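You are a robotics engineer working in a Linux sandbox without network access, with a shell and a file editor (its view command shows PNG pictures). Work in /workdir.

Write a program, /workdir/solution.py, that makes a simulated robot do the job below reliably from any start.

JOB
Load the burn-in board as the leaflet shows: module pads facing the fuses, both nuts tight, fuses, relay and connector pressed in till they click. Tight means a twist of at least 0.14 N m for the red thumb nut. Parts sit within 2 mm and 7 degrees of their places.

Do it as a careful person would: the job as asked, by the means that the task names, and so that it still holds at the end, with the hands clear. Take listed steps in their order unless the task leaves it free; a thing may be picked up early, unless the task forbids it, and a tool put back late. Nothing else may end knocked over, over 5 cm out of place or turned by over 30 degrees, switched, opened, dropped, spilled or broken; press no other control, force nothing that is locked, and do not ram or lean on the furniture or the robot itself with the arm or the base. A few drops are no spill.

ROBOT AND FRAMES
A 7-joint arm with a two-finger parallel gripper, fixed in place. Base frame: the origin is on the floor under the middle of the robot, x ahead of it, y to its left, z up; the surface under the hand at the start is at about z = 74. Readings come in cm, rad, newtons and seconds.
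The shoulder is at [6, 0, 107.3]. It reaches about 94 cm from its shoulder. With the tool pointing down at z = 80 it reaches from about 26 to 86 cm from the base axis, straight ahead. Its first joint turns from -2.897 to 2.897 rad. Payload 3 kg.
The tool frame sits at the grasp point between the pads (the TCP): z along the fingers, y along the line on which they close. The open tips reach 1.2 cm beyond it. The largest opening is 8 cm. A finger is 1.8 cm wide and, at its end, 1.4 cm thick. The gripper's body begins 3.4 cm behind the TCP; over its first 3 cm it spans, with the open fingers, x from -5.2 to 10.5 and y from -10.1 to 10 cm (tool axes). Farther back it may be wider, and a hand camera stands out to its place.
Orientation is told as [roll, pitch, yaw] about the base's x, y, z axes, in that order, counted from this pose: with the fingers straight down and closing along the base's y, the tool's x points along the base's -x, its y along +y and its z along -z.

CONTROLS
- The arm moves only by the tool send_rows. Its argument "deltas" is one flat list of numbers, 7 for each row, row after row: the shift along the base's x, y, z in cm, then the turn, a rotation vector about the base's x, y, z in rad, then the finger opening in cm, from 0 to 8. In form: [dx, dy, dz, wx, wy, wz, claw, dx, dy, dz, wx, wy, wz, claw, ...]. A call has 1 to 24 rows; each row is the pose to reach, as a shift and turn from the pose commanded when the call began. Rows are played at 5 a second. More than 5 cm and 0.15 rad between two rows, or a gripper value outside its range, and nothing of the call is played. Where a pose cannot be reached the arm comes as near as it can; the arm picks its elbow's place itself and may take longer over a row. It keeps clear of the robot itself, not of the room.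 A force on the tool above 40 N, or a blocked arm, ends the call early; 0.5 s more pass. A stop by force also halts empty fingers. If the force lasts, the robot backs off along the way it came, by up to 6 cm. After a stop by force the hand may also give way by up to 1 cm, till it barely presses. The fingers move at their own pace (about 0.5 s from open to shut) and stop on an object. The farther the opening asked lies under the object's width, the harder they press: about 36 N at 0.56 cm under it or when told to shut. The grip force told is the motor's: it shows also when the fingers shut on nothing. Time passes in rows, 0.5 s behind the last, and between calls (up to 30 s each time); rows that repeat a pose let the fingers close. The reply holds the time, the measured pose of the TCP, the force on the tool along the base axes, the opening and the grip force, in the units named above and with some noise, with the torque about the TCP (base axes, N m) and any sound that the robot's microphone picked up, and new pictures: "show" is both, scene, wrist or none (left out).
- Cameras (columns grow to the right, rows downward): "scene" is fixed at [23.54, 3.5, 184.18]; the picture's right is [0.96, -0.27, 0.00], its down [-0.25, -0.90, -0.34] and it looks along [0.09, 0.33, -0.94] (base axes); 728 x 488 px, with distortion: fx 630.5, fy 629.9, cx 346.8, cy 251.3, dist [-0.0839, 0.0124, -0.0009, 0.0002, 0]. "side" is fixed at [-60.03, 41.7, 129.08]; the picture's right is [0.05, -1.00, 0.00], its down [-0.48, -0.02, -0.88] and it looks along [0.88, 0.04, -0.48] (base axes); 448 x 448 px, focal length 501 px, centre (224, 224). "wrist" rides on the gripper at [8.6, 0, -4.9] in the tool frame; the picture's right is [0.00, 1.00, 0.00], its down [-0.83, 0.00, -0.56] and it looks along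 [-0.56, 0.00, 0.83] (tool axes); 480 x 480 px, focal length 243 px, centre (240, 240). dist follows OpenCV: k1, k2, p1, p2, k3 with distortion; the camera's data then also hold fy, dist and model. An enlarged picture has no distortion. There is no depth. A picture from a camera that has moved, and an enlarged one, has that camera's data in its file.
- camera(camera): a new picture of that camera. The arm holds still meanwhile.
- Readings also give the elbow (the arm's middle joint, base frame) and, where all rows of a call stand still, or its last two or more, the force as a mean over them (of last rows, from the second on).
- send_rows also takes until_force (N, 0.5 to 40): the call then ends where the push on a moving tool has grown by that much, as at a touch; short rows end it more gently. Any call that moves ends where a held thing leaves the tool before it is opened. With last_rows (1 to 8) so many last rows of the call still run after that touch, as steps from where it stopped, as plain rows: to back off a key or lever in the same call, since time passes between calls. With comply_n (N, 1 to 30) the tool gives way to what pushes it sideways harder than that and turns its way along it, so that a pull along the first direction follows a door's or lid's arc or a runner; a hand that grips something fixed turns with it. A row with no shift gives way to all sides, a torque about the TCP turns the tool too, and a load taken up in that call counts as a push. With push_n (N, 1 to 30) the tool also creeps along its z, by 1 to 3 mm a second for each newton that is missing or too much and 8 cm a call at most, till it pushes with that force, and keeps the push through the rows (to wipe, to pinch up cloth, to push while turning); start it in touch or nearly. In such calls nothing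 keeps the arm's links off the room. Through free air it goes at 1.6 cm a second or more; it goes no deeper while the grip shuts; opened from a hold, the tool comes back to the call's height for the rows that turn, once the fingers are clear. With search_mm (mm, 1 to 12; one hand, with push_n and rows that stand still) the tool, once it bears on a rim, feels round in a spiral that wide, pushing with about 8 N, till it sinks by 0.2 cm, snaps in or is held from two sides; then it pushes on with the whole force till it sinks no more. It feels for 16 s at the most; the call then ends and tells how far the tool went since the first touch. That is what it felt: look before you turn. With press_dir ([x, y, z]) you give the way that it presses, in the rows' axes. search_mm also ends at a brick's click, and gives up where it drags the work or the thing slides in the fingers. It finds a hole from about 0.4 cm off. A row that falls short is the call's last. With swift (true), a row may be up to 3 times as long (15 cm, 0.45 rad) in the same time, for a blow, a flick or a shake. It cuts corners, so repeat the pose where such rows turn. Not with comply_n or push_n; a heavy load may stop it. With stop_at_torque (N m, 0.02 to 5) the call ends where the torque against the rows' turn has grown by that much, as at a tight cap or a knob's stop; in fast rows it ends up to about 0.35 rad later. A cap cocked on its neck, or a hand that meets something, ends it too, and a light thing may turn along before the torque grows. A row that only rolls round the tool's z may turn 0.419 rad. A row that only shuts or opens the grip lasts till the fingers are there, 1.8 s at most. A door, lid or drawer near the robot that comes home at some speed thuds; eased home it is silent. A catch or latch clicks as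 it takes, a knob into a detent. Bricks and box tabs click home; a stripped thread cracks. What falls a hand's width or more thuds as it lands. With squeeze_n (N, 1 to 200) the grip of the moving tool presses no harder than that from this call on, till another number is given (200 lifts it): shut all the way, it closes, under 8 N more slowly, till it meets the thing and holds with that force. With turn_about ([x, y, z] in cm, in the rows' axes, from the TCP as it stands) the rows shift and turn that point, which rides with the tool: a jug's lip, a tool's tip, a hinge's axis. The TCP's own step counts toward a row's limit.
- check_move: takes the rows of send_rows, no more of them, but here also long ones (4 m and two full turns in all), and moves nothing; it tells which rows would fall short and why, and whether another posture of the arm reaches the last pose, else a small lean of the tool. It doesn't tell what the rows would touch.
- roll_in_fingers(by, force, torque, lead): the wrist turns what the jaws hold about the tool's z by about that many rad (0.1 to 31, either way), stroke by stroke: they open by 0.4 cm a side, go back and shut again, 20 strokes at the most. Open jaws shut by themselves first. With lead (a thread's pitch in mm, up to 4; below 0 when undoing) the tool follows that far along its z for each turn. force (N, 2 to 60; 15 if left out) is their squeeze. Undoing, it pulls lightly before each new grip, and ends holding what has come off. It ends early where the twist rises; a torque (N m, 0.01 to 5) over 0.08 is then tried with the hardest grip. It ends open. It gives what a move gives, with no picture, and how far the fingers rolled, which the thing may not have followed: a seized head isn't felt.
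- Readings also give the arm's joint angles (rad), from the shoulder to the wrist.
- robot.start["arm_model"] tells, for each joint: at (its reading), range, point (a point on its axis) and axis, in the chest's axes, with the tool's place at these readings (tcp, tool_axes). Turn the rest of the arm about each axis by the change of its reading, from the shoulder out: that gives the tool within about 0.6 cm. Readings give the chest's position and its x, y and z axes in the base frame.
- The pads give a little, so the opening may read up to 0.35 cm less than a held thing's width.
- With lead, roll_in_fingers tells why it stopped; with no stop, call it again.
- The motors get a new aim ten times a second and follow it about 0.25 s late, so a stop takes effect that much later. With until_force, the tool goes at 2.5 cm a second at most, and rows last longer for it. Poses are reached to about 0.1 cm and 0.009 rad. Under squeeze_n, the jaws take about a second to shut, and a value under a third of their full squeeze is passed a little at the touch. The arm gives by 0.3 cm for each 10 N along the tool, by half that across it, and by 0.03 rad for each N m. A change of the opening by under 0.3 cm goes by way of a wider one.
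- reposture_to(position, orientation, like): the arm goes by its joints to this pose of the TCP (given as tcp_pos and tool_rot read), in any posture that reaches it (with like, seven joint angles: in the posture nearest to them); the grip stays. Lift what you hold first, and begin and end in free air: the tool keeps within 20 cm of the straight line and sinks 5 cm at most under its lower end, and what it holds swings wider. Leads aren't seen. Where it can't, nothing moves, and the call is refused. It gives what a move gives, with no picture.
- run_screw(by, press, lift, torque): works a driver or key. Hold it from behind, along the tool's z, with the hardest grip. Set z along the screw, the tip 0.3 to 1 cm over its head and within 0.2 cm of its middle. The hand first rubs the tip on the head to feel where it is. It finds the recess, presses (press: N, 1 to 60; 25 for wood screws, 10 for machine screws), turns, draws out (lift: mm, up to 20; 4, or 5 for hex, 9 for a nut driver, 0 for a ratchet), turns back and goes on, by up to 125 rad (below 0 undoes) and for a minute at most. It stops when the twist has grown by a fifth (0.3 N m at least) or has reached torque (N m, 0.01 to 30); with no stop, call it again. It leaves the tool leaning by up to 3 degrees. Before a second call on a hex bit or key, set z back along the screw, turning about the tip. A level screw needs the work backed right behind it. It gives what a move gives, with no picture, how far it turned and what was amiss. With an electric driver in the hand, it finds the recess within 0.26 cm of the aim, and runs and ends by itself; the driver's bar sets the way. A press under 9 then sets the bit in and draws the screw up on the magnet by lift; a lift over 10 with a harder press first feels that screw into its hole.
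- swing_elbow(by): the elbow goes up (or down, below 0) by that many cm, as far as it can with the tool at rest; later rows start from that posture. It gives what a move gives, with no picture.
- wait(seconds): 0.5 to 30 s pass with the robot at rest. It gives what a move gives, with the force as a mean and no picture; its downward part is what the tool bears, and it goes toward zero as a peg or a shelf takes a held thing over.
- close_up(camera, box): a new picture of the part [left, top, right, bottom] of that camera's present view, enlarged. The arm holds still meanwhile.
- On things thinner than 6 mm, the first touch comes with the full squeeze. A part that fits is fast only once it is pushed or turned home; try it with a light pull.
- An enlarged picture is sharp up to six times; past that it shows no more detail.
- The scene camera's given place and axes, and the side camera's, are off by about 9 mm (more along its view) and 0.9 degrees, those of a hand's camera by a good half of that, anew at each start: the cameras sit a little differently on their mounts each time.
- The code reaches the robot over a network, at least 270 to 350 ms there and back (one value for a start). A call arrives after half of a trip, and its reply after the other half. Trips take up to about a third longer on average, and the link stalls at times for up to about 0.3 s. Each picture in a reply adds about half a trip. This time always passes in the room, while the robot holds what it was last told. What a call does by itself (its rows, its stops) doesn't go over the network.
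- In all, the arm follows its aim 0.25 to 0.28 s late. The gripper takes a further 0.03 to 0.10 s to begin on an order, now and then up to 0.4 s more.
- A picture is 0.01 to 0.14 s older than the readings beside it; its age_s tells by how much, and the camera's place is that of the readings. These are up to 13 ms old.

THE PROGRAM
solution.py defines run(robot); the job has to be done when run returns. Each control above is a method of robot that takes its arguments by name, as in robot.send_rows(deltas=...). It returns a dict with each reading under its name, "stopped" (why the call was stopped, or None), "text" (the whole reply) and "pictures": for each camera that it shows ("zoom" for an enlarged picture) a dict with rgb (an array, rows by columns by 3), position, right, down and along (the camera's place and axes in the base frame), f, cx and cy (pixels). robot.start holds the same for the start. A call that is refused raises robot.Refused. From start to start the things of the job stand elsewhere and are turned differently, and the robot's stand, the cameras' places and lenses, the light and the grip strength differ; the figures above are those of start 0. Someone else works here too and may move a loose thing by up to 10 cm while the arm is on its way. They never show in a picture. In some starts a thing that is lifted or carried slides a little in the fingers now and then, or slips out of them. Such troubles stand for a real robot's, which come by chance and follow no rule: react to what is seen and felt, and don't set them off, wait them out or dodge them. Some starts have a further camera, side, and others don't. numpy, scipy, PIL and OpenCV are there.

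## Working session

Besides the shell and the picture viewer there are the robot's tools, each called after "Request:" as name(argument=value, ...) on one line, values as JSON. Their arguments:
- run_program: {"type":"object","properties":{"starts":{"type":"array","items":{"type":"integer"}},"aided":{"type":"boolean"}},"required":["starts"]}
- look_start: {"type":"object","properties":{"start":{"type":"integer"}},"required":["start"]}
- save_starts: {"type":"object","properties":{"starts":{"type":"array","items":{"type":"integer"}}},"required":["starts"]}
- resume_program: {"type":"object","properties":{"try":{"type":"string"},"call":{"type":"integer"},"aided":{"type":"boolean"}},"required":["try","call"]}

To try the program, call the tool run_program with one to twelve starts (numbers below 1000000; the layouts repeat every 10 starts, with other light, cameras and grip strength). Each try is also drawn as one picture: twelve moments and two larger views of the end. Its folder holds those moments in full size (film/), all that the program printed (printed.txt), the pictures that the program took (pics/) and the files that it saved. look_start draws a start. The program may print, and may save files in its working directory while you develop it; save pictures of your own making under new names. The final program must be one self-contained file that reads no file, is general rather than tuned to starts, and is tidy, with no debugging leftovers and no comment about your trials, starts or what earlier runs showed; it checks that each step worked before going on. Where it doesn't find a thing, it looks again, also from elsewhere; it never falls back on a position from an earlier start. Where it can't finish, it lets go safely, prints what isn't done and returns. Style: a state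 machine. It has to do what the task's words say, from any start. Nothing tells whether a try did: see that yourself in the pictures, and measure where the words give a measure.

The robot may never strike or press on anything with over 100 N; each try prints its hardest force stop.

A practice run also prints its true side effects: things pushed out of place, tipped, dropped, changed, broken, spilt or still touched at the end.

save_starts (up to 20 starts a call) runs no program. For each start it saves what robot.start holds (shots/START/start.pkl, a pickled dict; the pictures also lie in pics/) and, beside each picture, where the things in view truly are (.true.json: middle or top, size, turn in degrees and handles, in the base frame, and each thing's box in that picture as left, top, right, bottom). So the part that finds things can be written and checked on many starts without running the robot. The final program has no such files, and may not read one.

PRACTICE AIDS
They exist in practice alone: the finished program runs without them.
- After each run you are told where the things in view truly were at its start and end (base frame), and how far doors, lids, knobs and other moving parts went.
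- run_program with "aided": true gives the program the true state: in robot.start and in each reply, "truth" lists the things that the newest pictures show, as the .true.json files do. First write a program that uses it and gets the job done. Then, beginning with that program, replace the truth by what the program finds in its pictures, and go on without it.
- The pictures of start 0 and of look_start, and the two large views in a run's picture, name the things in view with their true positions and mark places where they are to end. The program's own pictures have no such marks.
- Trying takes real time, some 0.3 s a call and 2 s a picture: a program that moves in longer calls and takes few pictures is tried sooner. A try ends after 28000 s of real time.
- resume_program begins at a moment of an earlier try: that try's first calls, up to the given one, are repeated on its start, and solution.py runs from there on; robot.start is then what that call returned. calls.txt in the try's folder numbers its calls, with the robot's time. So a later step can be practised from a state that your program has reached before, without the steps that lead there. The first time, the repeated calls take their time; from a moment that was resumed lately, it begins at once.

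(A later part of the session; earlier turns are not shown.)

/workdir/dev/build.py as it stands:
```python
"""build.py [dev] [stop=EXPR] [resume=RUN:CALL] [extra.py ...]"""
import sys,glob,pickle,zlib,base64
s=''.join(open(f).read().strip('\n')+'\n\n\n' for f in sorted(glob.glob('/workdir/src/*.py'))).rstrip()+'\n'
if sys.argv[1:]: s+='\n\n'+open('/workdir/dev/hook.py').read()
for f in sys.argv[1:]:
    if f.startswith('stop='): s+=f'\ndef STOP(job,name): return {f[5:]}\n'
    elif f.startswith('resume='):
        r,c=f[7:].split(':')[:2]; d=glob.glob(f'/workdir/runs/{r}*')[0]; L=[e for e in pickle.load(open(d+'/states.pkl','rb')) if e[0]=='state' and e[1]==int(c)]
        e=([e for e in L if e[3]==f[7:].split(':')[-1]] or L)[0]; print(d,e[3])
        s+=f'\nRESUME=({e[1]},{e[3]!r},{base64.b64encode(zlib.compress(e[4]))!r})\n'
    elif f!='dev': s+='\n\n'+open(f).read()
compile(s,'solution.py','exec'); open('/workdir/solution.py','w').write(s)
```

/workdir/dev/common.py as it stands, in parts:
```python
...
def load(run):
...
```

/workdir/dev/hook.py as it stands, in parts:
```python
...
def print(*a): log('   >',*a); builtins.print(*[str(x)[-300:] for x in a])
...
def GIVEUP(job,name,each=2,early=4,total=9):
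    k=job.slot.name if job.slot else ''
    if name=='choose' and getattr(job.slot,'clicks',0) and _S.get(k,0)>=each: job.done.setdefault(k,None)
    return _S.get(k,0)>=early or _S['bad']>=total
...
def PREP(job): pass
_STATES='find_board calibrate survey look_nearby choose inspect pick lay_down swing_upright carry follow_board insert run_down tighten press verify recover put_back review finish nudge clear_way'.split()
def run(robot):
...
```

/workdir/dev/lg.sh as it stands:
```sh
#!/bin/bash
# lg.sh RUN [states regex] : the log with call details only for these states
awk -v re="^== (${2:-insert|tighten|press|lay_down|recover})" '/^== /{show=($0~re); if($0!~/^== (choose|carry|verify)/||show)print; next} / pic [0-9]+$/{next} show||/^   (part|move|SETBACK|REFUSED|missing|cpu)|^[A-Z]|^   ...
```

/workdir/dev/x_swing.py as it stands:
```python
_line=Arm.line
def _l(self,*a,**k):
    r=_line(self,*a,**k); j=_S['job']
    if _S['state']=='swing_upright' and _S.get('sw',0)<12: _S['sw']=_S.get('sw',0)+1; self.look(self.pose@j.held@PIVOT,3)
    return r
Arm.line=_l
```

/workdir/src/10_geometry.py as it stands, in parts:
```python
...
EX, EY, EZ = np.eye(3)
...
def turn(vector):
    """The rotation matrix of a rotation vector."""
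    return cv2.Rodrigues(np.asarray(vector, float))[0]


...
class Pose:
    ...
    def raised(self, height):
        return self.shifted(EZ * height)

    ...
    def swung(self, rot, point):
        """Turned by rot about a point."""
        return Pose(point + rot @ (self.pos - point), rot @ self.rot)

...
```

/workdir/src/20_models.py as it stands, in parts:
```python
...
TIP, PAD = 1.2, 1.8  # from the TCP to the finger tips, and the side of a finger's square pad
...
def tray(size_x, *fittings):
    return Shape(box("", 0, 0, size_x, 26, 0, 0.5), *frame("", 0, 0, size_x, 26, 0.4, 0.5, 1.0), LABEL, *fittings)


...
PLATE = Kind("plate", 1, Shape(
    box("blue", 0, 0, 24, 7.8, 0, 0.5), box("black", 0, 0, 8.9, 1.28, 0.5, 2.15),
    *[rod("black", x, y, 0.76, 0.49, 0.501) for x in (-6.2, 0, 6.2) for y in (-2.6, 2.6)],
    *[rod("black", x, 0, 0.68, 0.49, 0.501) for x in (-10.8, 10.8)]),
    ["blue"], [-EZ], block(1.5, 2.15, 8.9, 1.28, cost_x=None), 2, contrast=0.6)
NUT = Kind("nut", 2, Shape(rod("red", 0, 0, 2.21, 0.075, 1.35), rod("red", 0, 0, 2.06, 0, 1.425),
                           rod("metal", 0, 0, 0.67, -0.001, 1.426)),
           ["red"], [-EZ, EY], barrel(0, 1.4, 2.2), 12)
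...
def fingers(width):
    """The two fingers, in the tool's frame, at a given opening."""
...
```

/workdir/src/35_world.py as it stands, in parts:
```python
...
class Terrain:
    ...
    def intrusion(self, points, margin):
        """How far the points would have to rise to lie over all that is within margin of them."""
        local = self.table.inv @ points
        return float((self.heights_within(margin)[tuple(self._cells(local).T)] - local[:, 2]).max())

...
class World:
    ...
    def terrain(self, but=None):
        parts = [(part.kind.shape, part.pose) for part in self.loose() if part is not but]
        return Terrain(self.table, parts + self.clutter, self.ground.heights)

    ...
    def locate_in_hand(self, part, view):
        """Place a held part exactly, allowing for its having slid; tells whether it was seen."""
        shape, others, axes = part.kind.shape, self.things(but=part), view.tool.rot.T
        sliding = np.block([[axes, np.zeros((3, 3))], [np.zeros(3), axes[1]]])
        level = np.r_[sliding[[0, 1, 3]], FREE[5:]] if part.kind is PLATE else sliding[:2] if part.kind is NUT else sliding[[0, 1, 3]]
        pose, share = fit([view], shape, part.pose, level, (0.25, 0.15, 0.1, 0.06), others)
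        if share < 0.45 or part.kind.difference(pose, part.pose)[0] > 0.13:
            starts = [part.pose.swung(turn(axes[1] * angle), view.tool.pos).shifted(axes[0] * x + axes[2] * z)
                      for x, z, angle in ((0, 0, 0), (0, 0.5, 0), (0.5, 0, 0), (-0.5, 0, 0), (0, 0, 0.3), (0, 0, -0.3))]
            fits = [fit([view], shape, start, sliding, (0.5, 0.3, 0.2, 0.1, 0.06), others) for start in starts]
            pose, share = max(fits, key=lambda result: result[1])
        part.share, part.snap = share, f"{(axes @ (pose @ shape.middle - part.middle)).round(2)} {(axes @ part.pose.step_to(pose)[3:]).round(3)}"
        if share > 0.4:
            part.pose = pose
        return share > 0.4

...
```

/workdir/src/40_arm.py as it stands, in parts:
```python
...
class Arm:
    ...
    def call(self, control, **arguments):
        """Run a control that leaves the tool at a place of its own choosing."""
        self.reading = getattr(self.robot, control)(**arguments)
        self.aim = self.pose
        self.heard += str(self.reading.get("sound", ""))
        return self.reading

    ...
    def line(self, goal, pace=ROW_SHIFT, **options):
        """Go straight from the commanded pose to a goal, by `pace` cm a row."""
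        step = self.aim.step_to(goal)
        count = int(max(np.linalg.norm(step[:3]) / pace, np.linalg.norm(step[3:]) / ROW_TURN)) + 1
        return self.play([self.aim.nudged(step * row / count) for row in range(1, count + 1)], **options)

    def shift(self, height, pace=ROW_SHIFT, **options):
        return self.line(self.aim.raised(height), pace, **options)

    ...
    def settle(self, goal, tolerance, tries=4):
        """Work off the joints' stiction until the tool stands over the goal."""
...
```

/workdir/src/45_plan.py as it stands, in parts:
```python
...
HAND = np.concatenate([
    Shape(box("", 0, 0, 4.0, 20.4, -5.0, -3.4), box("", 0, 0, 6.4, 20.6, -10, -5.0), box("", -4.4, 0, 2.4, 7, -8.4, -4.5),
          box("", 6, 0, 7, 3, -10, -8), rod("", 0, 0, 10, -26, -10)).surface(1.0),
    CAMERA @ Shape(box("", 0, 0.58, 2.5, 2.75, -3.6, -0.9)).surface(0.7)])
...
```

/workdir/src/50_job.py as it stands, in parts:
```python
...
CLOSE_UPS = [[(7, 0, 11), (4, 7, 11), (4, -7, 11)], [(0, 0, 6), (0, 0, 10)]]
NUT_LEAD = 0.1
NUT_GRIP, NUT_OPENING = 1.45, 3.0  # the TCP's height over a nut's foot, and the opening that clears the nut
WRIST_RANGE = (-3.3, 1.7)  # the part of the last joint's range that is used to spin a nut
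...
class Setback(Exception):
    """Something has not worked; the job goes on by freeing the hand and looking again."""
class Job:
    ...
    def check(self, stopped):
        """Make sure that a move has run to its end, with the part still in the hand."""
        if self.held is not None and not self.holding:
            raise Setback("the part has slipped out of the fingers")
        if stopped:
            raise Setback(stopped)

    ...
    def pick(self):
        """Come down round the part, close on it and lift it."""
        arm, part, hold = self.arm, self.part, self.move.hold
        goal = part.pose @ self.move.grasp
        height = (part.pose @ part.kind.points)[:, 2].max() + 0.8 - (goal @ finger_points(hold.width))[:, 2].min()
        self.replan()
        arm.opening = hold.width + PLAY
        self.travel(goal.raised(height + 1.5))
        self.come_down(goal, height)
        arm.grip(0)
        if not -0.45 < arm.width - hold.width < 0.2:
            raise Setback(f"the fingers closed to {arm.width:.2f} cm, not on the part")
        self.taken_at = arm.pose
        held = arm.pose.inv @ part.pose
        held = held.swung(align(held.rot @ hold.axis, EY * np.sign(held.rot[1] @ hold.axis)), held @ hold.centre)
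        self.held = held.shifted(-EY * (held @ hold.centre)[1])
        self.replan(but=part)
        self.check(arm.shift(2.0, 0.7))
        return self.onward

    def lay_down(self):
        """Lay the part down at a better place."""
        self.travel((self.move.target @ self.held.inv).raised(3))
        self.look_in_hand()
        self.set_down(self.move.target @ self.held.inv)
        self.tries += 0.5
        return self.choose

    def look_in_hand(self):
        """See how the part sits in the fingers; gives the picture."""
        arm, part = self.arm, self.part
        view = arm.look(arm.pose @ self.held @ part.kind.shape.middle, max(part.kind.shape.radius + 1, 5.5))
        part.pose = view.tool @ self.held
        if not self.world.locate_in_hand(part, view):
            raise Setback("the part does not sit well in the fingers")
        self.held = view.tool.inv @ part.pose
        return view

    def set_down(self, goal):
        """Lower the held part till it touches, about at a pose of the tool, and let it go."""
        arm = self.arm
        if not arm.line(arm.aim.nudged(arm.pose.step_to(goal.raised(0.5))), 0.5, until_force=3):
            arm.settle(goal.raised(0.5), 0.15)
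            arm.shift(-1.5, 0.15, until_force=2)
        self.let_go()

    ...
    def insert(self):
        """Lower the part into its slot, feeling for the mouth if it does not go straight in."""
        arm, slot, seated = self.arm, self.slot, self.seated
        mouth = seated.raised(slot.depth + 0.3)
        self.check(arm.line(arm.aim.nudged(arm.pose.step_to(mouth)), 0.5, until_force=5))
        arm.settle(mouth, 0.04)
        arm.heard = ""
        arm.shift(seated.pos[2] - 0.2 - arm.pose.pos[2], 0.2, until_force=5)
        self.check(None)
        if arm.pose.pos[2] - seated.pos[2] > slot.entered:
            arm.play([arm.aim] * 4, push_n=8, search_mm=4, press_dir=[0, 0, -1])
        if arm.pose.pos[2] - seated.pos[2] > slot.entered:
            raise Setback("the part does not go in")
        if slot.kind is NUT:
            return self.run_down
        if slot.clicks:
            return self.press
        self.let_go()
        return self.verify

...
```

View /workdir/pics/a.png

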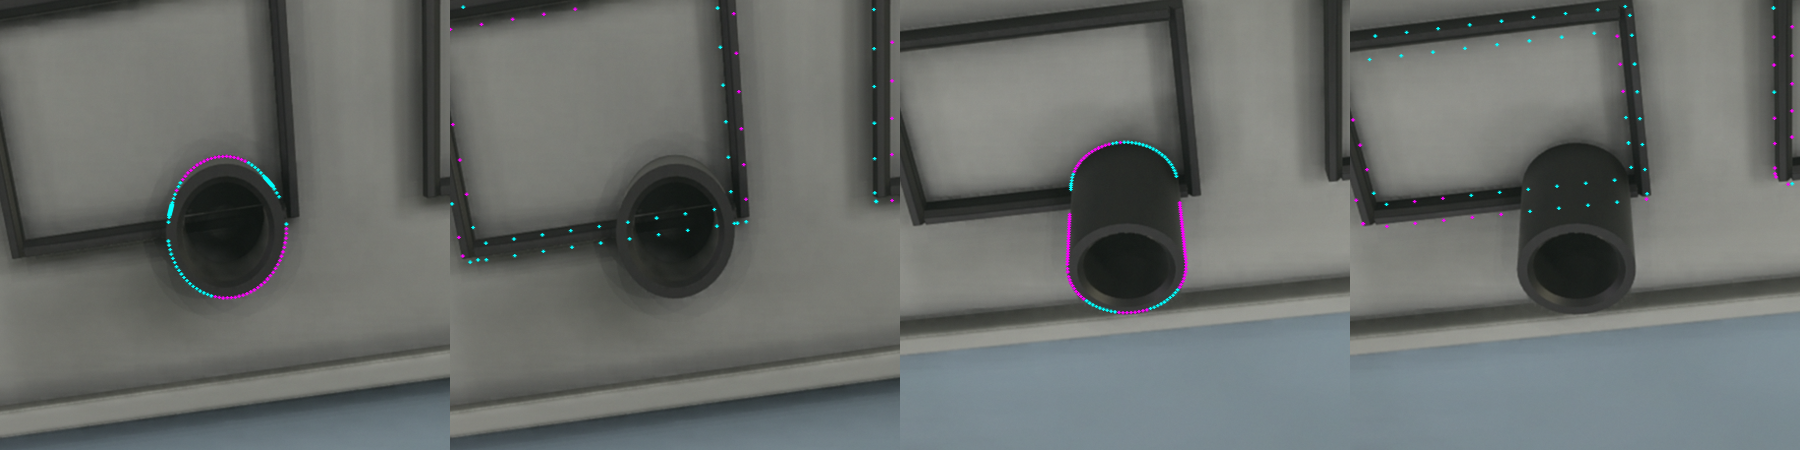

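```bash
cd /workdir; grep -B1 -E "^== (carry|lay_down)" runs/01[268]*/log.txt | grep " r3 " | sed 's/.*F \(\[[^]]*\]\).*/\1/' | tr '\n' ' '; echo; dev/lg.sh 018 insert 150 | grep -E "^== insert|^   [0-9]" | grep -v -E "r5 \[0.0,0.0,5.5|r1 \[0.0,0.0,0.0" | head -70; python3 - <<'E'
import json
for s in (8,18):
    print([t['centre'] for t in json.load(open(f'/workdir/shots/{s}/pics/000_scene.true.json'))['things'] if 'hood' in t['name']])
E
```

```text
[-0.4, -0.6, -0.4] [0.4, -0.5, -1.3] [-0.3, 0.3, -0.6] [-0.1, -0.0, -0.5] [-0.4, 0.9, 0.6] [0.4, -0.4, 0.0] [-0.6, -0.2, -0.5] [-0.1, -0.0, 0.3] [-0.7, -0.5, -0.3] [-0.4, -0.1, -0.6] [0.1, 0.4, -0.4] [1.1, 0.4, -0.9] [-0.5, 0.7, 0.5] [0.9, 0.4, 0.5] [-0.1, -0.5, 0.6] [-0.1, -0.5, 0.0] [0.7, -0.2, 0.6] [-0.2, -0.7, 0.2] [-0.5, -0.6, -2.2] [0.0, -0.2, 0.7] [0.5, 0.6, 0.6] [-0.4, 0.8, 0.3] [0.1, -0.1, -0.5] [-0.1, 0.0, -0.1] [0.4, 1.0, -0.1] [-0.5, -0.2, -0.9] [0.8, -0.4, -0.4] [0.0, 0.0, 0.2] [0.2, 0.6, -0.6] [-0.3, 0.1, -0.2] [0.6, -0.4, 0.3] [0.3, -0.9, -0.7] [-0.6, 0.9, -0.3] [0.1, -0.9, -0.2] [0.4, -2.0, -2.8] 
== insert @46 module 1 w144
   47 t104 r3 [0.1,-0.24,-1.16] u5 -> err [-0.04,-0.12,0.74] F [-0.3,-0.3,-0.5] w 2.14  
   48 t105 r1 [0.03,0.08,-0.02]  -> err [-0.02,0.0,0.76] F [-0.4,-0.1,-0.2] w 2.14  
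   49 t107 r5 [0.0,0.0,-0.96] u5 -> err [0.07,0.03,0.28] F [-1.1,0.1,-0.2] w 2.14 TOUCH 
   50 t124 r4 [0.0,0.0,0.0] {'push_n': 8,'search_mm': 4,'press_dir': [0,0,-1]} -> err [0.01,-0.25,-0.06] F [0.1,-0.0,7.4] w 2.14  {'the tool went sinc
== insert @68 module 2 w229
   69 t163 r2 [-0.13,0.02,-0.86] u5 -> err [-0.05,0.04,0.67] F [0.7,-0.4,-0.4] w 2.08  
   70 t164 r1 [0.04,-0.03,0.03]  -> err [-0.03,-0.07,0.78] F [0.4,0.1,-0.1] w 2.08  
   71 t165 r1 [0.02,0.05,-0.05]  -> err [0.08,-0.07,0.76] F [-0.1,0.1,-0.3] w 2.08  
   72 t166 r1 [-0.06,0.05,-0.04]  -> err [-0.02,0.05,0.65] F [-0.1,0.6,-1.3] w 2.08  
   73 t167 r1 [0.01,-0.03,0.04]  -> err [-0.04,0.05,0.77] F [1.0,-1.4,0.0] w 2.08  
   74 t169 r5 [0.0,0.0,-0.97] u5 -> err [-0.02,0.07,0.01] F [0.7,-1.0,0.3] w 2.08 TOUCH 
== insert @92 module 3 w286
   93 t208 r3 [0.17,-0.01,-1.26] u5 -> err [-0.04,0.08,0.72] F [0.1,0.4,-1.4] w 2.11  
   94 t209 r1 [0.02,-0.06,-0.01]  -> err [-0.05,-0.03,0.74] F [0.2,-1.1,0.3] w 2.11  
   95 t210 r1 [0.04,0.02,-0.02]  -> err [0.08,0.08,0.65] F [-0.3,-0.6,-0.2] w 2.11  
   96 t211 r1 [-0.05,-0.06,0.04]  -> err [0.03,-0.03,0.63] F [0.3,0.4,0.9] w 2.11  
   97 t212 r1 [-0.02,0.02,0.06]  -> err [-0.04,-0.02,0.74] F [-0.1,0.1,0.2] w 2.11  
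   98 t214 r5 [0.0,0.0,-0.94] u5 -> err [-0.04,-0.02,-0.01] F [-0.4,-1.0,-0.8] w 2.11 TOUCH 
== insert @115 module 4 w342
   116 t248 r3 [-0.12,-0.0,-1.14] u5 -> err [0.09,-0.03,0.77] F [-0.6,0.5,-0.1] w 3.31  
   117 t250 r1 [-0.06,0.02,-0.04]  -> err [0.01,-0.02,0.69] F [0.2,0.2,0.1] w 3.31  
   118 t252 r5 [0.0,0.0,-0.89] u5 -> err [-0.07,-0.04,0.27] F [0.3,-0.7,-0.2] w 3.31 TOUCH 
   119 t260 r4 [0.0,0.0,0.0] {'push_n': 8,'search_mm': 4,'press_dir': [0,0,-1]} -> err [0.08,-0.07,-0.01] F [-0.2,0.1,7.1] w 3.31 it sank and bears ag
== insert @137 module 5 w400
   138 t296 r3 [-0.04,0.09,-1.2] u5 -> err [0.01,0.06,0.68] F [0.2,-0.2,0.8] w 3.31  
   139 t298 r1 [-0.01,-0.04,0.02]  -> err [0.01,0.06,0.67] F [1.1,-0.0,-0.8] w 3.31  
   140 t298 r1 [-0.01,-0.04,0.03]  -> err [0.01,0.06,0.77] F [0.4,0.1,0.6] w 3.31  
   141 t300 r1 [-0.01,-0.04,-0.04]  -> err [-0.01,-0.06,0.63] F [0.0,0.3,-0.7] w 3.31  
   142 t301 r1 [0.01,0.04,0.06]  -> err [-0.0,-0.05,0.76] F [-0.4,-0.3,-1.2] w 3.31  
   143 t303 r5 [0.0,0.0,-0.96] u5 -> err [0.01,-0.03,0.03] F [-0.8,0.2,0.4] w 3.31 TOUCH 
== insert @160 module 6 w444
   161 t333 r3 [-0.11,-0.02,-1.09] u5 -> err [-0.04,-0.05,0.81] F [-0.7,0.3,0.2] w 3.31  
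   162 t334 r1 [0.03,0.03,-0.07]  -> err [-0.05,-0.03,0.72] F [0.1,-0.0,0.1] w 3.31  
   163 t335 r1 [0.03,0.02,-0.01]  -> err [0.04,0.07,0.72] F [-0.6,0.2,-0.9] w 3.31  
   164 t336 r1 [-0.03,-0.05,-0.01]  -> err [-0.07,-0.05,0.73] F [0.9,0.5,0.2] w 3.31  
   165 t337 r1 [0.05,0.04,-0.01]  -> err [0.06,-0.05,0.59] F [0.1,-0.2,-1.0] w 3.31  
   166 t339 r4 [0.0,0.0,-0.79] u5 -> err [0.06,-0.03,0.05] F [-0.4,0.7,0.5] w 3.31 TOUCH 
== insert @182 hood 1 w485
   183 t367 r3 [0.05,0.07,-1.12] u5 -> err [0.07,0.02,1.25] F [0.3,0.1,0.3] w 1.45  
   184 t368 r1 [-0.05,-0.02,-0.03]  -> err [0.08,0.02,1.27] F [0.9,0.6,0.3] w 1.45  
   185 t370 r1 [-0.06,-0.01,-0.05]  -> err [-0.04,0.02,1.15] F [0.4,0.1,0.3] w 1.45  
   186 t371 r1 [0.03,-0.02,0.04]  -> err [0.07,0.01,1.28] F [-0.1,0.4,0.3] w 1.45  
   187 t372 r1 [-0.05,-0.01,-0.06]  -> err [-0.0,0.0,1.15] F [0.1,-0.6,-0.5] w 1.45  
   188 t374 r7 [0.0,0.0,-1.35] u5 -> err [-0.05,-0.04,0.1] F [0.9,0.1,0.8] w 1.45 TOUCH 
== insert @205 hood 2 w527
   206 t402 r2 [0.08,-0.08,-0.96] u5 -> err [-0.01,0.04,1.28] F [1.1,0.5,-0.7] w 1.42  
   207 t403 r1 [0.01,-0.03,-0.06]  -> err [-0.01,0.04,1.29] F [0.3,-0.9,0.9] w 1.42  
   208 t404 r1 [0.01,-0.03,-0.06]  -> err [-0.01,0.07,1.18] F [0.2,-1.3,-0.2] w 1.42  
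   209 t405 r1 [0.01,-0.05,0.01]  -> err [0.08,-0.05,1.18] F [0.6,0.3,-0.4] w 1.42  
   210 t406 r1 [-0.05,0.04,0.01]  -> err [-0.01,-0.04,1.19] F [-0.7,-0.6,-0.1] w 1.42  
   211 t408 r7 [0.0,0.0,-1.39] u5 -> err [-0.03,-0.02,0.11] F [0.3,0.1,1.7] w 1.42 TOUCH 
== insert @228 hood 3 w572
   229 t437 r3 [-0.23,-0.14,-1.25] u5 -> err [-0.03,-0.0,1.23] F [0.6,-0.8,0.2] w 1.44  
   230 t439 r8 [0.0,0.0,-1.43] u5 -> err [-0.09,0.07,0.09] F [-0.6,-0.7,-0.4] w 1.44 TOUCH 
== insert @246 hood 4 w613
   247 t467 r3 [-0.12,-0.02,-1.07] u5 -> err [-0.04,0.04,1.18] F [-0.8,0.2,0.6] w 1.39  
   248 t468 r1 [0.02,-0.03,0.01]  -> err [-0.04,0.04,1.19] F [-0.3,0.4,0.3] w 1.39  
   249 t470 r1 [0.02,-0.03,0.01]  -> err [-0.05,-0.06,1.19] F [0.1,0.5,0.3] w 1.39  
   250 t471 r1 [0.04,0.04,0.01]  -> err [0.1,-0.08,1.18] F [-0.1,0.1,0.8] w 1.39  
   251 t472 r1 [-0.07,0.06,0.01]  -> err [-0.04,0.03,1.18] F [0.4,-0.3,-0.2] w 1.39  
   252 t474 r7 [0.0,0.0,-1.38] u5 -> err [-0.02,0.08,0.07] F [0.6,0.1,0.5] w 1.39 TOUCH 
== insert @269 hood 5 w658
   270 t500 r3 [-0.11,-0.07,-1.03] u5 -> err [-0.03,-0.02,1.32] F [0.5,0.2,-0.1] w 1.41  
   271 t501 r1 [0.02,0.01,-0.09]  -> err [-0.01,-0.03,1.18] F [-0.3,-0.3,0.4] w 1.41  
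   272 t503 r7 [0.0,0.0,-1.38] u5 -> err [0.04,0.04,0.09] F [-0.8,-0.1,1.5] w 1.41 TOUCH 
[[26.5, 61.2, 75.5], [30.1, 21.2, 74.9], [14.0, 33.2, 74.9], [14.9, 37.7, 74.9], [17.8, 35.9, 74.9], [7.2, 43.7, 74.9]]
[[26.5, 61.2, 75.5], [30.1, 21.2, 74.9], [14.0, 33.2, 74.9], [14.9, 37.7, 74.9], [17.8, 35.9, 74.9], [7.2, 43.7, 74.9]]
```

```bash
cd /workdir; python3 - <<'E'
def sub(f,a,b):
    s=open(f).read(); assert s.count(a)>=1,(f,a); open(f,'w').write(s.replace(a,b,1))
J='src/50_job.py'
sub(J,'''        self.check(arm.shift(2.0, 0.7))
        return self.onward
''','''        self.check(arm.shift(2.0, 0.7))
        return self.work_loose if self.overloaded() else self.onward

    def overloaded(self):
        """Whether more than the part hangs on the fingers."""
        arm, weight = self.arm, EZ * PLATE_WEIGHT * (self.part.kind is PLATE)
        if np.linalg.norm(arm.force + weight) < 1.4:
            return False
        arm.call("wait", seconds=0.5)
        return np.linalg.norm(arm.force + weight) > 1.2

    def work_loose(self):
        """Prise off a part that has caught on something, by rocking it over one finger tip."""
        arm, down = self.arm, self.taken_at
        for dip in (0.5, -0.5, 0.8, -0.8):
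            rocked = down.swung(turn(down.rot[:, 0] * dip / (arm.width / 2 + 1.4)), down @ (EZ * TIP))
            if self.planner.terrain.intrusion(rocked @ HAND, 0.8) > 0:
                continue
            arm.line(down, 0.5, until_force=8)
            arm.line(rocked, 0.1, until_force=20)
            arm.line(arm.aim.raised(0.6), 0.2)
            self.check(arm.line(down.raised(1.5), 0.4))
            if not self.overloaded():
                return self.onward
        self.set_down(down)
        raise Setback("the part is caught on something")
''')
sub(J,"NUT_LEAD = 0.1\n","PLATE_WEIGHT = 2.2\nNUT_LEAD = 0.1\n")
sub(J,"arm.settle(mouth, 0.04)","arm.settle(mouth, 0.08 if slot.kind.round else 0.05, tries=3)")
W='src/35_world.py'
sub(W,"sliding[:2] if part.kind is NUT else","sliding[:2] if part.kind.round else")
H='dev/hook.py'
sub(H,"if name=='choose' and getattr(job.slot,'clicks',0) and _S.get(k,0)>=each: job.done.setdefault(k,None)",
"if name=='choose' and (getattr(job.slot,'clicks',0) or k in('hood 6','module 6')) and _S.get(k,0)>=each: job.done.setdefault(k,None); k=='module 6' and job.done.setdefault('hood 6',None)")
sub(H,"inspect pick lay_down","inspect pick work_loose lay_down")
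E
python3 dev/build.py "stop=GIVEUP(job,name)" dev/x_swing.py
```

```text
(no output)
```

Request:
run_program(starts=[38])

```text
start 38: the program ran to its end; ended at 1055 s after 592 calls; force stops 1, the hardest at 40 N; side effects: none; picture: runs/019_start38/film.png
truly, at the start (base frame, cm): camera module middle [30.8, 72.3, 75.3], turned -130.0 degrees; lens hood middle [26.5, 61.2, 75.5], turned -153.0 degrees; camera module middle [13.8, 44.6, 75.8], turned -177.0 degrees; lens hood middle [30.1, 21.2, 74.9], turned -5.0 degrees; camera module middle [54.1, 38.1, 75.3], turned -46.0 degrees; lens hood middle [14.0, 33.2, 74.9], turned 34.0 degrees; camera module middle [8.2, 64.4, 75.3], turned 50.0 degrees; lens hood middle [14.9, 37.7, 74.9], turned 149.0 degrees; camera module middle [20.3, 71.1, 75.3], turned 28.0 degrees; lens hood middle [17.8, 35.9, 74.9], turned 65.0 degrees; camera module middle [21.7, 30.1, 75.3], turned -109.0 degrees; lens hood middle [7.2, 43.7, 74.9], turned -38.0 degrees; hold-down plate middle [71.5, 21.6, 76.0], turned 56.0 degrees; red thumb nut middle [54.4, 19.8, 75.2], turned -13.0 degrees; red thumb nut middle [43.5, 6.5, 74.7], turned -33.0 degrees; purple blade fuse middle [33.6, 17.2, 74.3], turned 73.0 degrees
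truly, at the end (base frame, cm): camera module middle [38.3, 36.8, 77.0], turned -45.0 degrees; lens hood middle [27.8, 59.7, 75.7], turned -144.0 degrees; camera module middle [46.4, 36.2, 77.0], turned -45.0 degrees; lens hood middle [46.6, 36.0, 78.4], turned -3.0 degrees; camera module middle [42.8, 32.5, 77.0], turned -44.0 degrees; lens hood middle [42.2, 40.3, 78.3], turned 35.0 degrees; camera module middle [42.0, 40.6, 77.0], turned -45.0 degrees; lens hood middle [38.6, 36.6, 78.3], turned 153.0 degrees; camera module middle [33.9, 41.2, 77.0], turned -45.0 degrees; lens hood middle [34.2, 40.9, 78.3], turned 7.0 degrees; camera module middle [37.6, 44.9, 77.0], turned -45.0 degrees; lens hood middle [37.8, 44.7, 78.3], turned -37.0 degrees; hold-down plate middle [40.4, 38.4, 80.3], turned 136.0 degrees; red thumb nut middle [32.8, 45.9, 80.5], turned -25.0 degrees; red thumb nut middle [48.2, 30.8, 80.6], turned 0.0 degrees; purple blade fuse middle [33.6, 17.2, 74.3], turned 73.0 degrees
module 6: the part is not where it was seen
hood 3: the part has slipped out of the fingers
hood 6: the fingers closed to 0.01 cm, not on the part
hood 6: the part has slipped out of the fingers
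gap 0.629 0.8571428571428571
gap 0.207 0.8
gap 0.028 0.7163120567375887
gap 0.574 0.8616352201257862
gap 0.188 0.25625
nut 2: the nut does not sit on its stud
nut 2: the part is caught on something
nut 2: the part has slipped out of the fingers
nut 2: the part has slipped out of the fingers
real 1698 sim 1054.9 calls 592 pics 157 done 14
```

```bash
cd /workdir; L=runs/019*/log.txt; grep -E "^==|SETBACK" $L | grep -v -E "choose|carry|verify" | tr '\n' ';' | cut -c1-3500; echo; sed -n '/== inspect .* hood 6/,/== inspect .* plate/p' $L | grep -v " pic " | cut -c1-200 | sed "s/{'until_force': \([0-9.]*\)}/u\1/; s/, /,/g"
```

```text
== find_board @0  w0;== calibrate @3  w6;== survey @19  w37;== inspect @33 module 1 w97;== pick @37 module 1 w119;== insert @48 module 1 w140;== inspect @55 module 2 w156;== pick @59 module 2 w167;== insert @68 module 2 w183;== inspect @74 module 3 w195;== pick @78 module 3 w205;== insert @88 module 3 w224;== inspect @96 module 4 w245;== pick @100 module 4 w255;== insert @109 module 4 w272;== inspect @114 module 5 w281;== pick @118 module 5 w291;== insert @128 module 5 w307;== inspect @135 module 6 w317;   SETBACK the part is not where it was seen;== recover @139 module 6 w325;== look_nearby @141 module 6 w328;== survey @144 module 6 w333;== inspect @159 module 6 w378;== pick @163 module 6 w398;== insert @172 module 6 w413;== inspect @177 hood 1 w420;== pick @181 hood 1 w427;== insert @191 hood 1 w441;== inspect @199 hood 2 w453;== pick @203 hood 2 w459;== insert @213 hood 2 w474;== inspect @218 hood 3 w487;== pick @222 hood 3 w495;== work_loose @229 hood 3 w505;   SETBACK the part has slipped out of the fingers;== recover @248 hood 3 w542;== look_nearby @249 hood 3 w543;== survey @252 hood 3 w549;== inspect @267 hood 3 w589;== pick @271 hood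 3 w605;== insert @280 hood 3 w620;== inspect @285 hood 4 w632;== pick @289 hood 4 w639;== insert @298 hood 4 w658;== inspect @303 hood 5 w672;== pick @307 hood 5 w679;== insert @318 hood 5 w702;== inspect @325 hood 6 w721;== pick @329 hood 6 w729;   SETBACK the fingers closed to 0.01 cm, not on the part;== recover @334 hood 6 w735;== look_nearby @335 hood 6 w737;== survey @338 hood 6 w741;== survey @353 hood 6 w774;== inspect @368 hood 6 w813;== pick @372 hood 6 w828;   SETBACK the part has slipped out of the fingers;== recover @378 hood 6 w841;== look_nearby @379 hood 6 w845;== inspect @382 plate w851;== pick @386 plate w860;== insert @397 plate w883;== inspect @405 nut 1 w905;== pick @409 nut 1 w913;== insert @418 nut 1 w930;== run_down @420 nut 1 w938;== inspect @458 nut 2 w1112;== pick @462 nut 2 w1122;== insert @472 nut 2 w1143;== run_down @476 nut 2 w1157;   SETBACK the nut does not sit on its stud;== recover @497 nut 2 w1267;== look_nearby @499 nut 2 w1271;== inspect @502 nut 2 w1278;== pick @506 nut 2 w1286;== work_loose @514 nut 2 w1316;   SETBACK the part is caught on something;== recover @532 nut 2 w1461;== look_nearby @534 nut 2 w1464;== inspect @537 nut 2 w1467;== pick @541 nut 2 w1475;== work_loose @548 nut 2 w1504;   SETBACK the part has slipped out of the fingers;== recover @562 nut 2 w1598;== look_nearby @563 nut 2 w1600;== inspect @566 nut 2 w1604;== pick @570 nut 2 w1610;== work_loose @578 nut 2 w1630;   SETBACK the part has slipped out of the fingers;== recover @592 nut 2 w1698;

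== inspect @325 hood 6 w721
   326 t584 r9 [-29.09,15.1,1.79] yaw 0.5  -> [-29.16,14.69,11.08] F [-0.2,0.9,0.6] w 8.01  {'stops so far': '1,the hardest at 40 N'}
   328 t586 r3 [3.15,-6.22,-5.03]  -> [-25.94,8.5,5.98] F [-0.0,0.7,0.4] w 8.01  {'stops so far': '1,the hardest at 40 N'}
   part [-23.68,3.3,6.51] tilt 46.0 share 0.47 6.68 0.767
   move carry cost 0.88 lean [37,9] area 0.77 tool [-23.51,2.99,6.92] [6.1,0.19,3.42]
== pick @329 hood 6 w729
   330 t590 r8 [2.42,-5.56,5.45]  -> [-23.47,2.94,11.37] F [-0.6,0.3,0.3] w 2.23  {'stops so far': '1,the hardest at 40 N'}
   331 t592 r2 [-0.01,0.02,-1.48]  -> [-23.47,3.0,9.84] F [-0.2,-0.6,-0.1] w 2.23  {'stops so far': '1,the hardest at 40 N'}
   332 t594 r6 [0.0,0.0,-2.62] u4 -> [-23.5,2.93,7.35] F [0.5,0.5,-1.2] w 2.23  {'stops so far': '1,the hardest at 40 N'}
   333 t595 r3 [0.0,0.0,-0.48] u3 -> [-23.5,2.93,6.79] F [0.0,-0.4,-0.1] w 2.23  {'stops so far': '1,the hardest at 40 N'}
   334 t596 r1 [0.0,0.0,0.0]  -> [-23.5,2.93,6.8] F [-0.0,0.2,0.0] w 0.01  {'stops so far': '1,the hardest at 40 N'}
   SETBACK the fingers closed to 0.01 cm,not on the part
   > hood 6: the fingers closed to 0.01 cm,not on the part
== recover @334 hood 6 w735
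   335 t599 r6 [0.0,0.0,4.0] u10 -> [-23.37,2.92,10.78] F [0.6,-0.7,0.7] w 0.01  {'stops so far': '1,the hardest at 40 N'}
== look_nearby @335 hood 6 w737
   336 t601 r6 [-0.17,0.31,16.25]  -> [-23.65,3.21,27.04] F [-0.1,-0.1,0.0] w 7.96  {'stops so far': '1,the hardest at 40 N'}
== survey @338 hood 6 w741
   339 t605 r7 [23.67,-8.83,9.36] yaw -0.5  -> [0.06,-5.62,36.48] F [-0.5,-0.2,-0.1] w 7.96  {'stops so far': '1,the hardest at 40 N'}
   342 t609 r8 [-28.0,5.73,1.62]  -> [-27.99,0.11,38.08] F [0.8,0.6,-0.3] w 7.96  {'stops so far': '1,the hardest at 40 N'}
   348 t615 r14 [56.0,-0.0,-0.0]  -> [28.22,0.1,37.98] F [0.2,-1.1,0.0] w 7.96  {'stops so far': '1,the hardest at 40 N'}
   missing ['hood'] mount [ 0.4982 -0.1544  0.803   0.0014 -0.001  -0.0079] board [38.87 35.9  75.47] -45.33 bias [-0.016 -0.041 -0.02 ]
   cpu 10.3
== choose @353 hood 6 w774
== survey @353 hood 6 w774
   354 t630 r8 [-28.06,-5.66,-1.61]  -> [0.05,-5.42,36.4] F [0.0,-1.0,-0.7] w 7.96  {'stops so far': '1,the hardest at 40 N'}
   357 t633 r7 [-21.52,5.14,-7.35] yaw 0.4  -> [-21.61,-0.52,29.21] F [0.3,0.8,0.1] w 7.96  {'stops so far': '1,the hardest at 40 N'}
   363 t640 r14 [56.03,0.05,-0.04]  -> [34.58,-0.53,28.95] F [0.4,-0.6,-0.1] w 7.96  {'stops so far': '1,the hardest at 40 N'}
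   missing [] mount [ 0.4982 -0.1544  0.803   0.0014 -0.001  -0.0079] board [38.86 35.87 75.47] -45.44 bias [-0.014 -0.042 -0.017]
   cpu 12.3
== choose @368 hood 6 w813
== inspect @368 hood 6 w813
   369 t658 r16 [-61.76,15.56,-18.54]  -> [-27.16,15.3,10.42] F [-0.0,0.6,0.3] w 7.96  {'stops so far': '1,the hardest at 40 N'}
   371 t660 r3 [2.94,-6.39,-4.98]  -> [-24.33,8.88,5.45] F [-0.1,-0.4,0.0] w 7.96  {'stops so far': '1,the hardest at 40 N'}
   part [-24.2,8.64,0.18] tilt 50.9 share 0.8 0.35 0.683
   move carry cost 1.01 lean [48,3] area 0.57 tool [-24.42,8.64,1.25] [6.1,-0.55,3.73]
== pick @372 hood 6 w828
   373 t667 r20 [-0.13,-0.2,-0.42] yaw 1.1  -> [-24.49,8.59,5.12] F [0.5,-0.3,-1.2] w 2.2  {'stops so far': '1,the hardest at 40 N'}
   374 t668 r2 [0.02,0.01,-1.52]  -> [-24.42,8.64,3.6] F [-0.3,-0.6,0.4] w 2.2  {'stops so far': '1,the hardest at 40 N'}
   375 t670 r5 [0.0,0.0,-2.05] u4 -> [-24.49,8.7,1.61] F [0.9,0.6,0.0] w 2.2  {'stops so far': '1,the hardest at 40 N'}
   376 t671 r3 [0.0,0.0,-0.41] u3 -> [-24.49,8.71,1.23] F [0.7,-0.6,0.9] w 2.2  {'stops so far': '1,the hardest at 40 N'}
   377 t672 r1 [0.0,0.0,0.0]  -> [-24.46,8.7,1.26] F [-0.1,-0.0,0.4] w 1.39  {'stops so far': '1,the hardest at 40 N'}
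   378 t674 r3 [0.0,0.0,2.0]  -> [-24.53,8.68,2.5] F [0.1,0.6,0.9] w 0.0 stopped in row 3: the held thing left the tool {'stops so far': '1,the hardest at 40 N'}
   SETBACK the part has slipped out of the fingers
   > hood 6: the part has slipped out of the fingers
== recover @378 hood 6 w841
   379 t676 r6 [0.0,0.0,4.0] u10 -> [-24.56,8.66,6.39] F [-0.3,0.3,0.8] w 0.0  {'stops so far': '1,the hardest at 40 N'}
== look_nearby @379 hood 6 w845
   380 t681 r16 [0.26,0.0,20.58] yaw -1.1  -> [-24.25,8.48,27.0] F [0.0,-0.1,0.1] w 7.93  {'stops so far': '1,the hardest at 40 N'}
== choose @382 hood 6 w851
== inspect @382 plate w851
```

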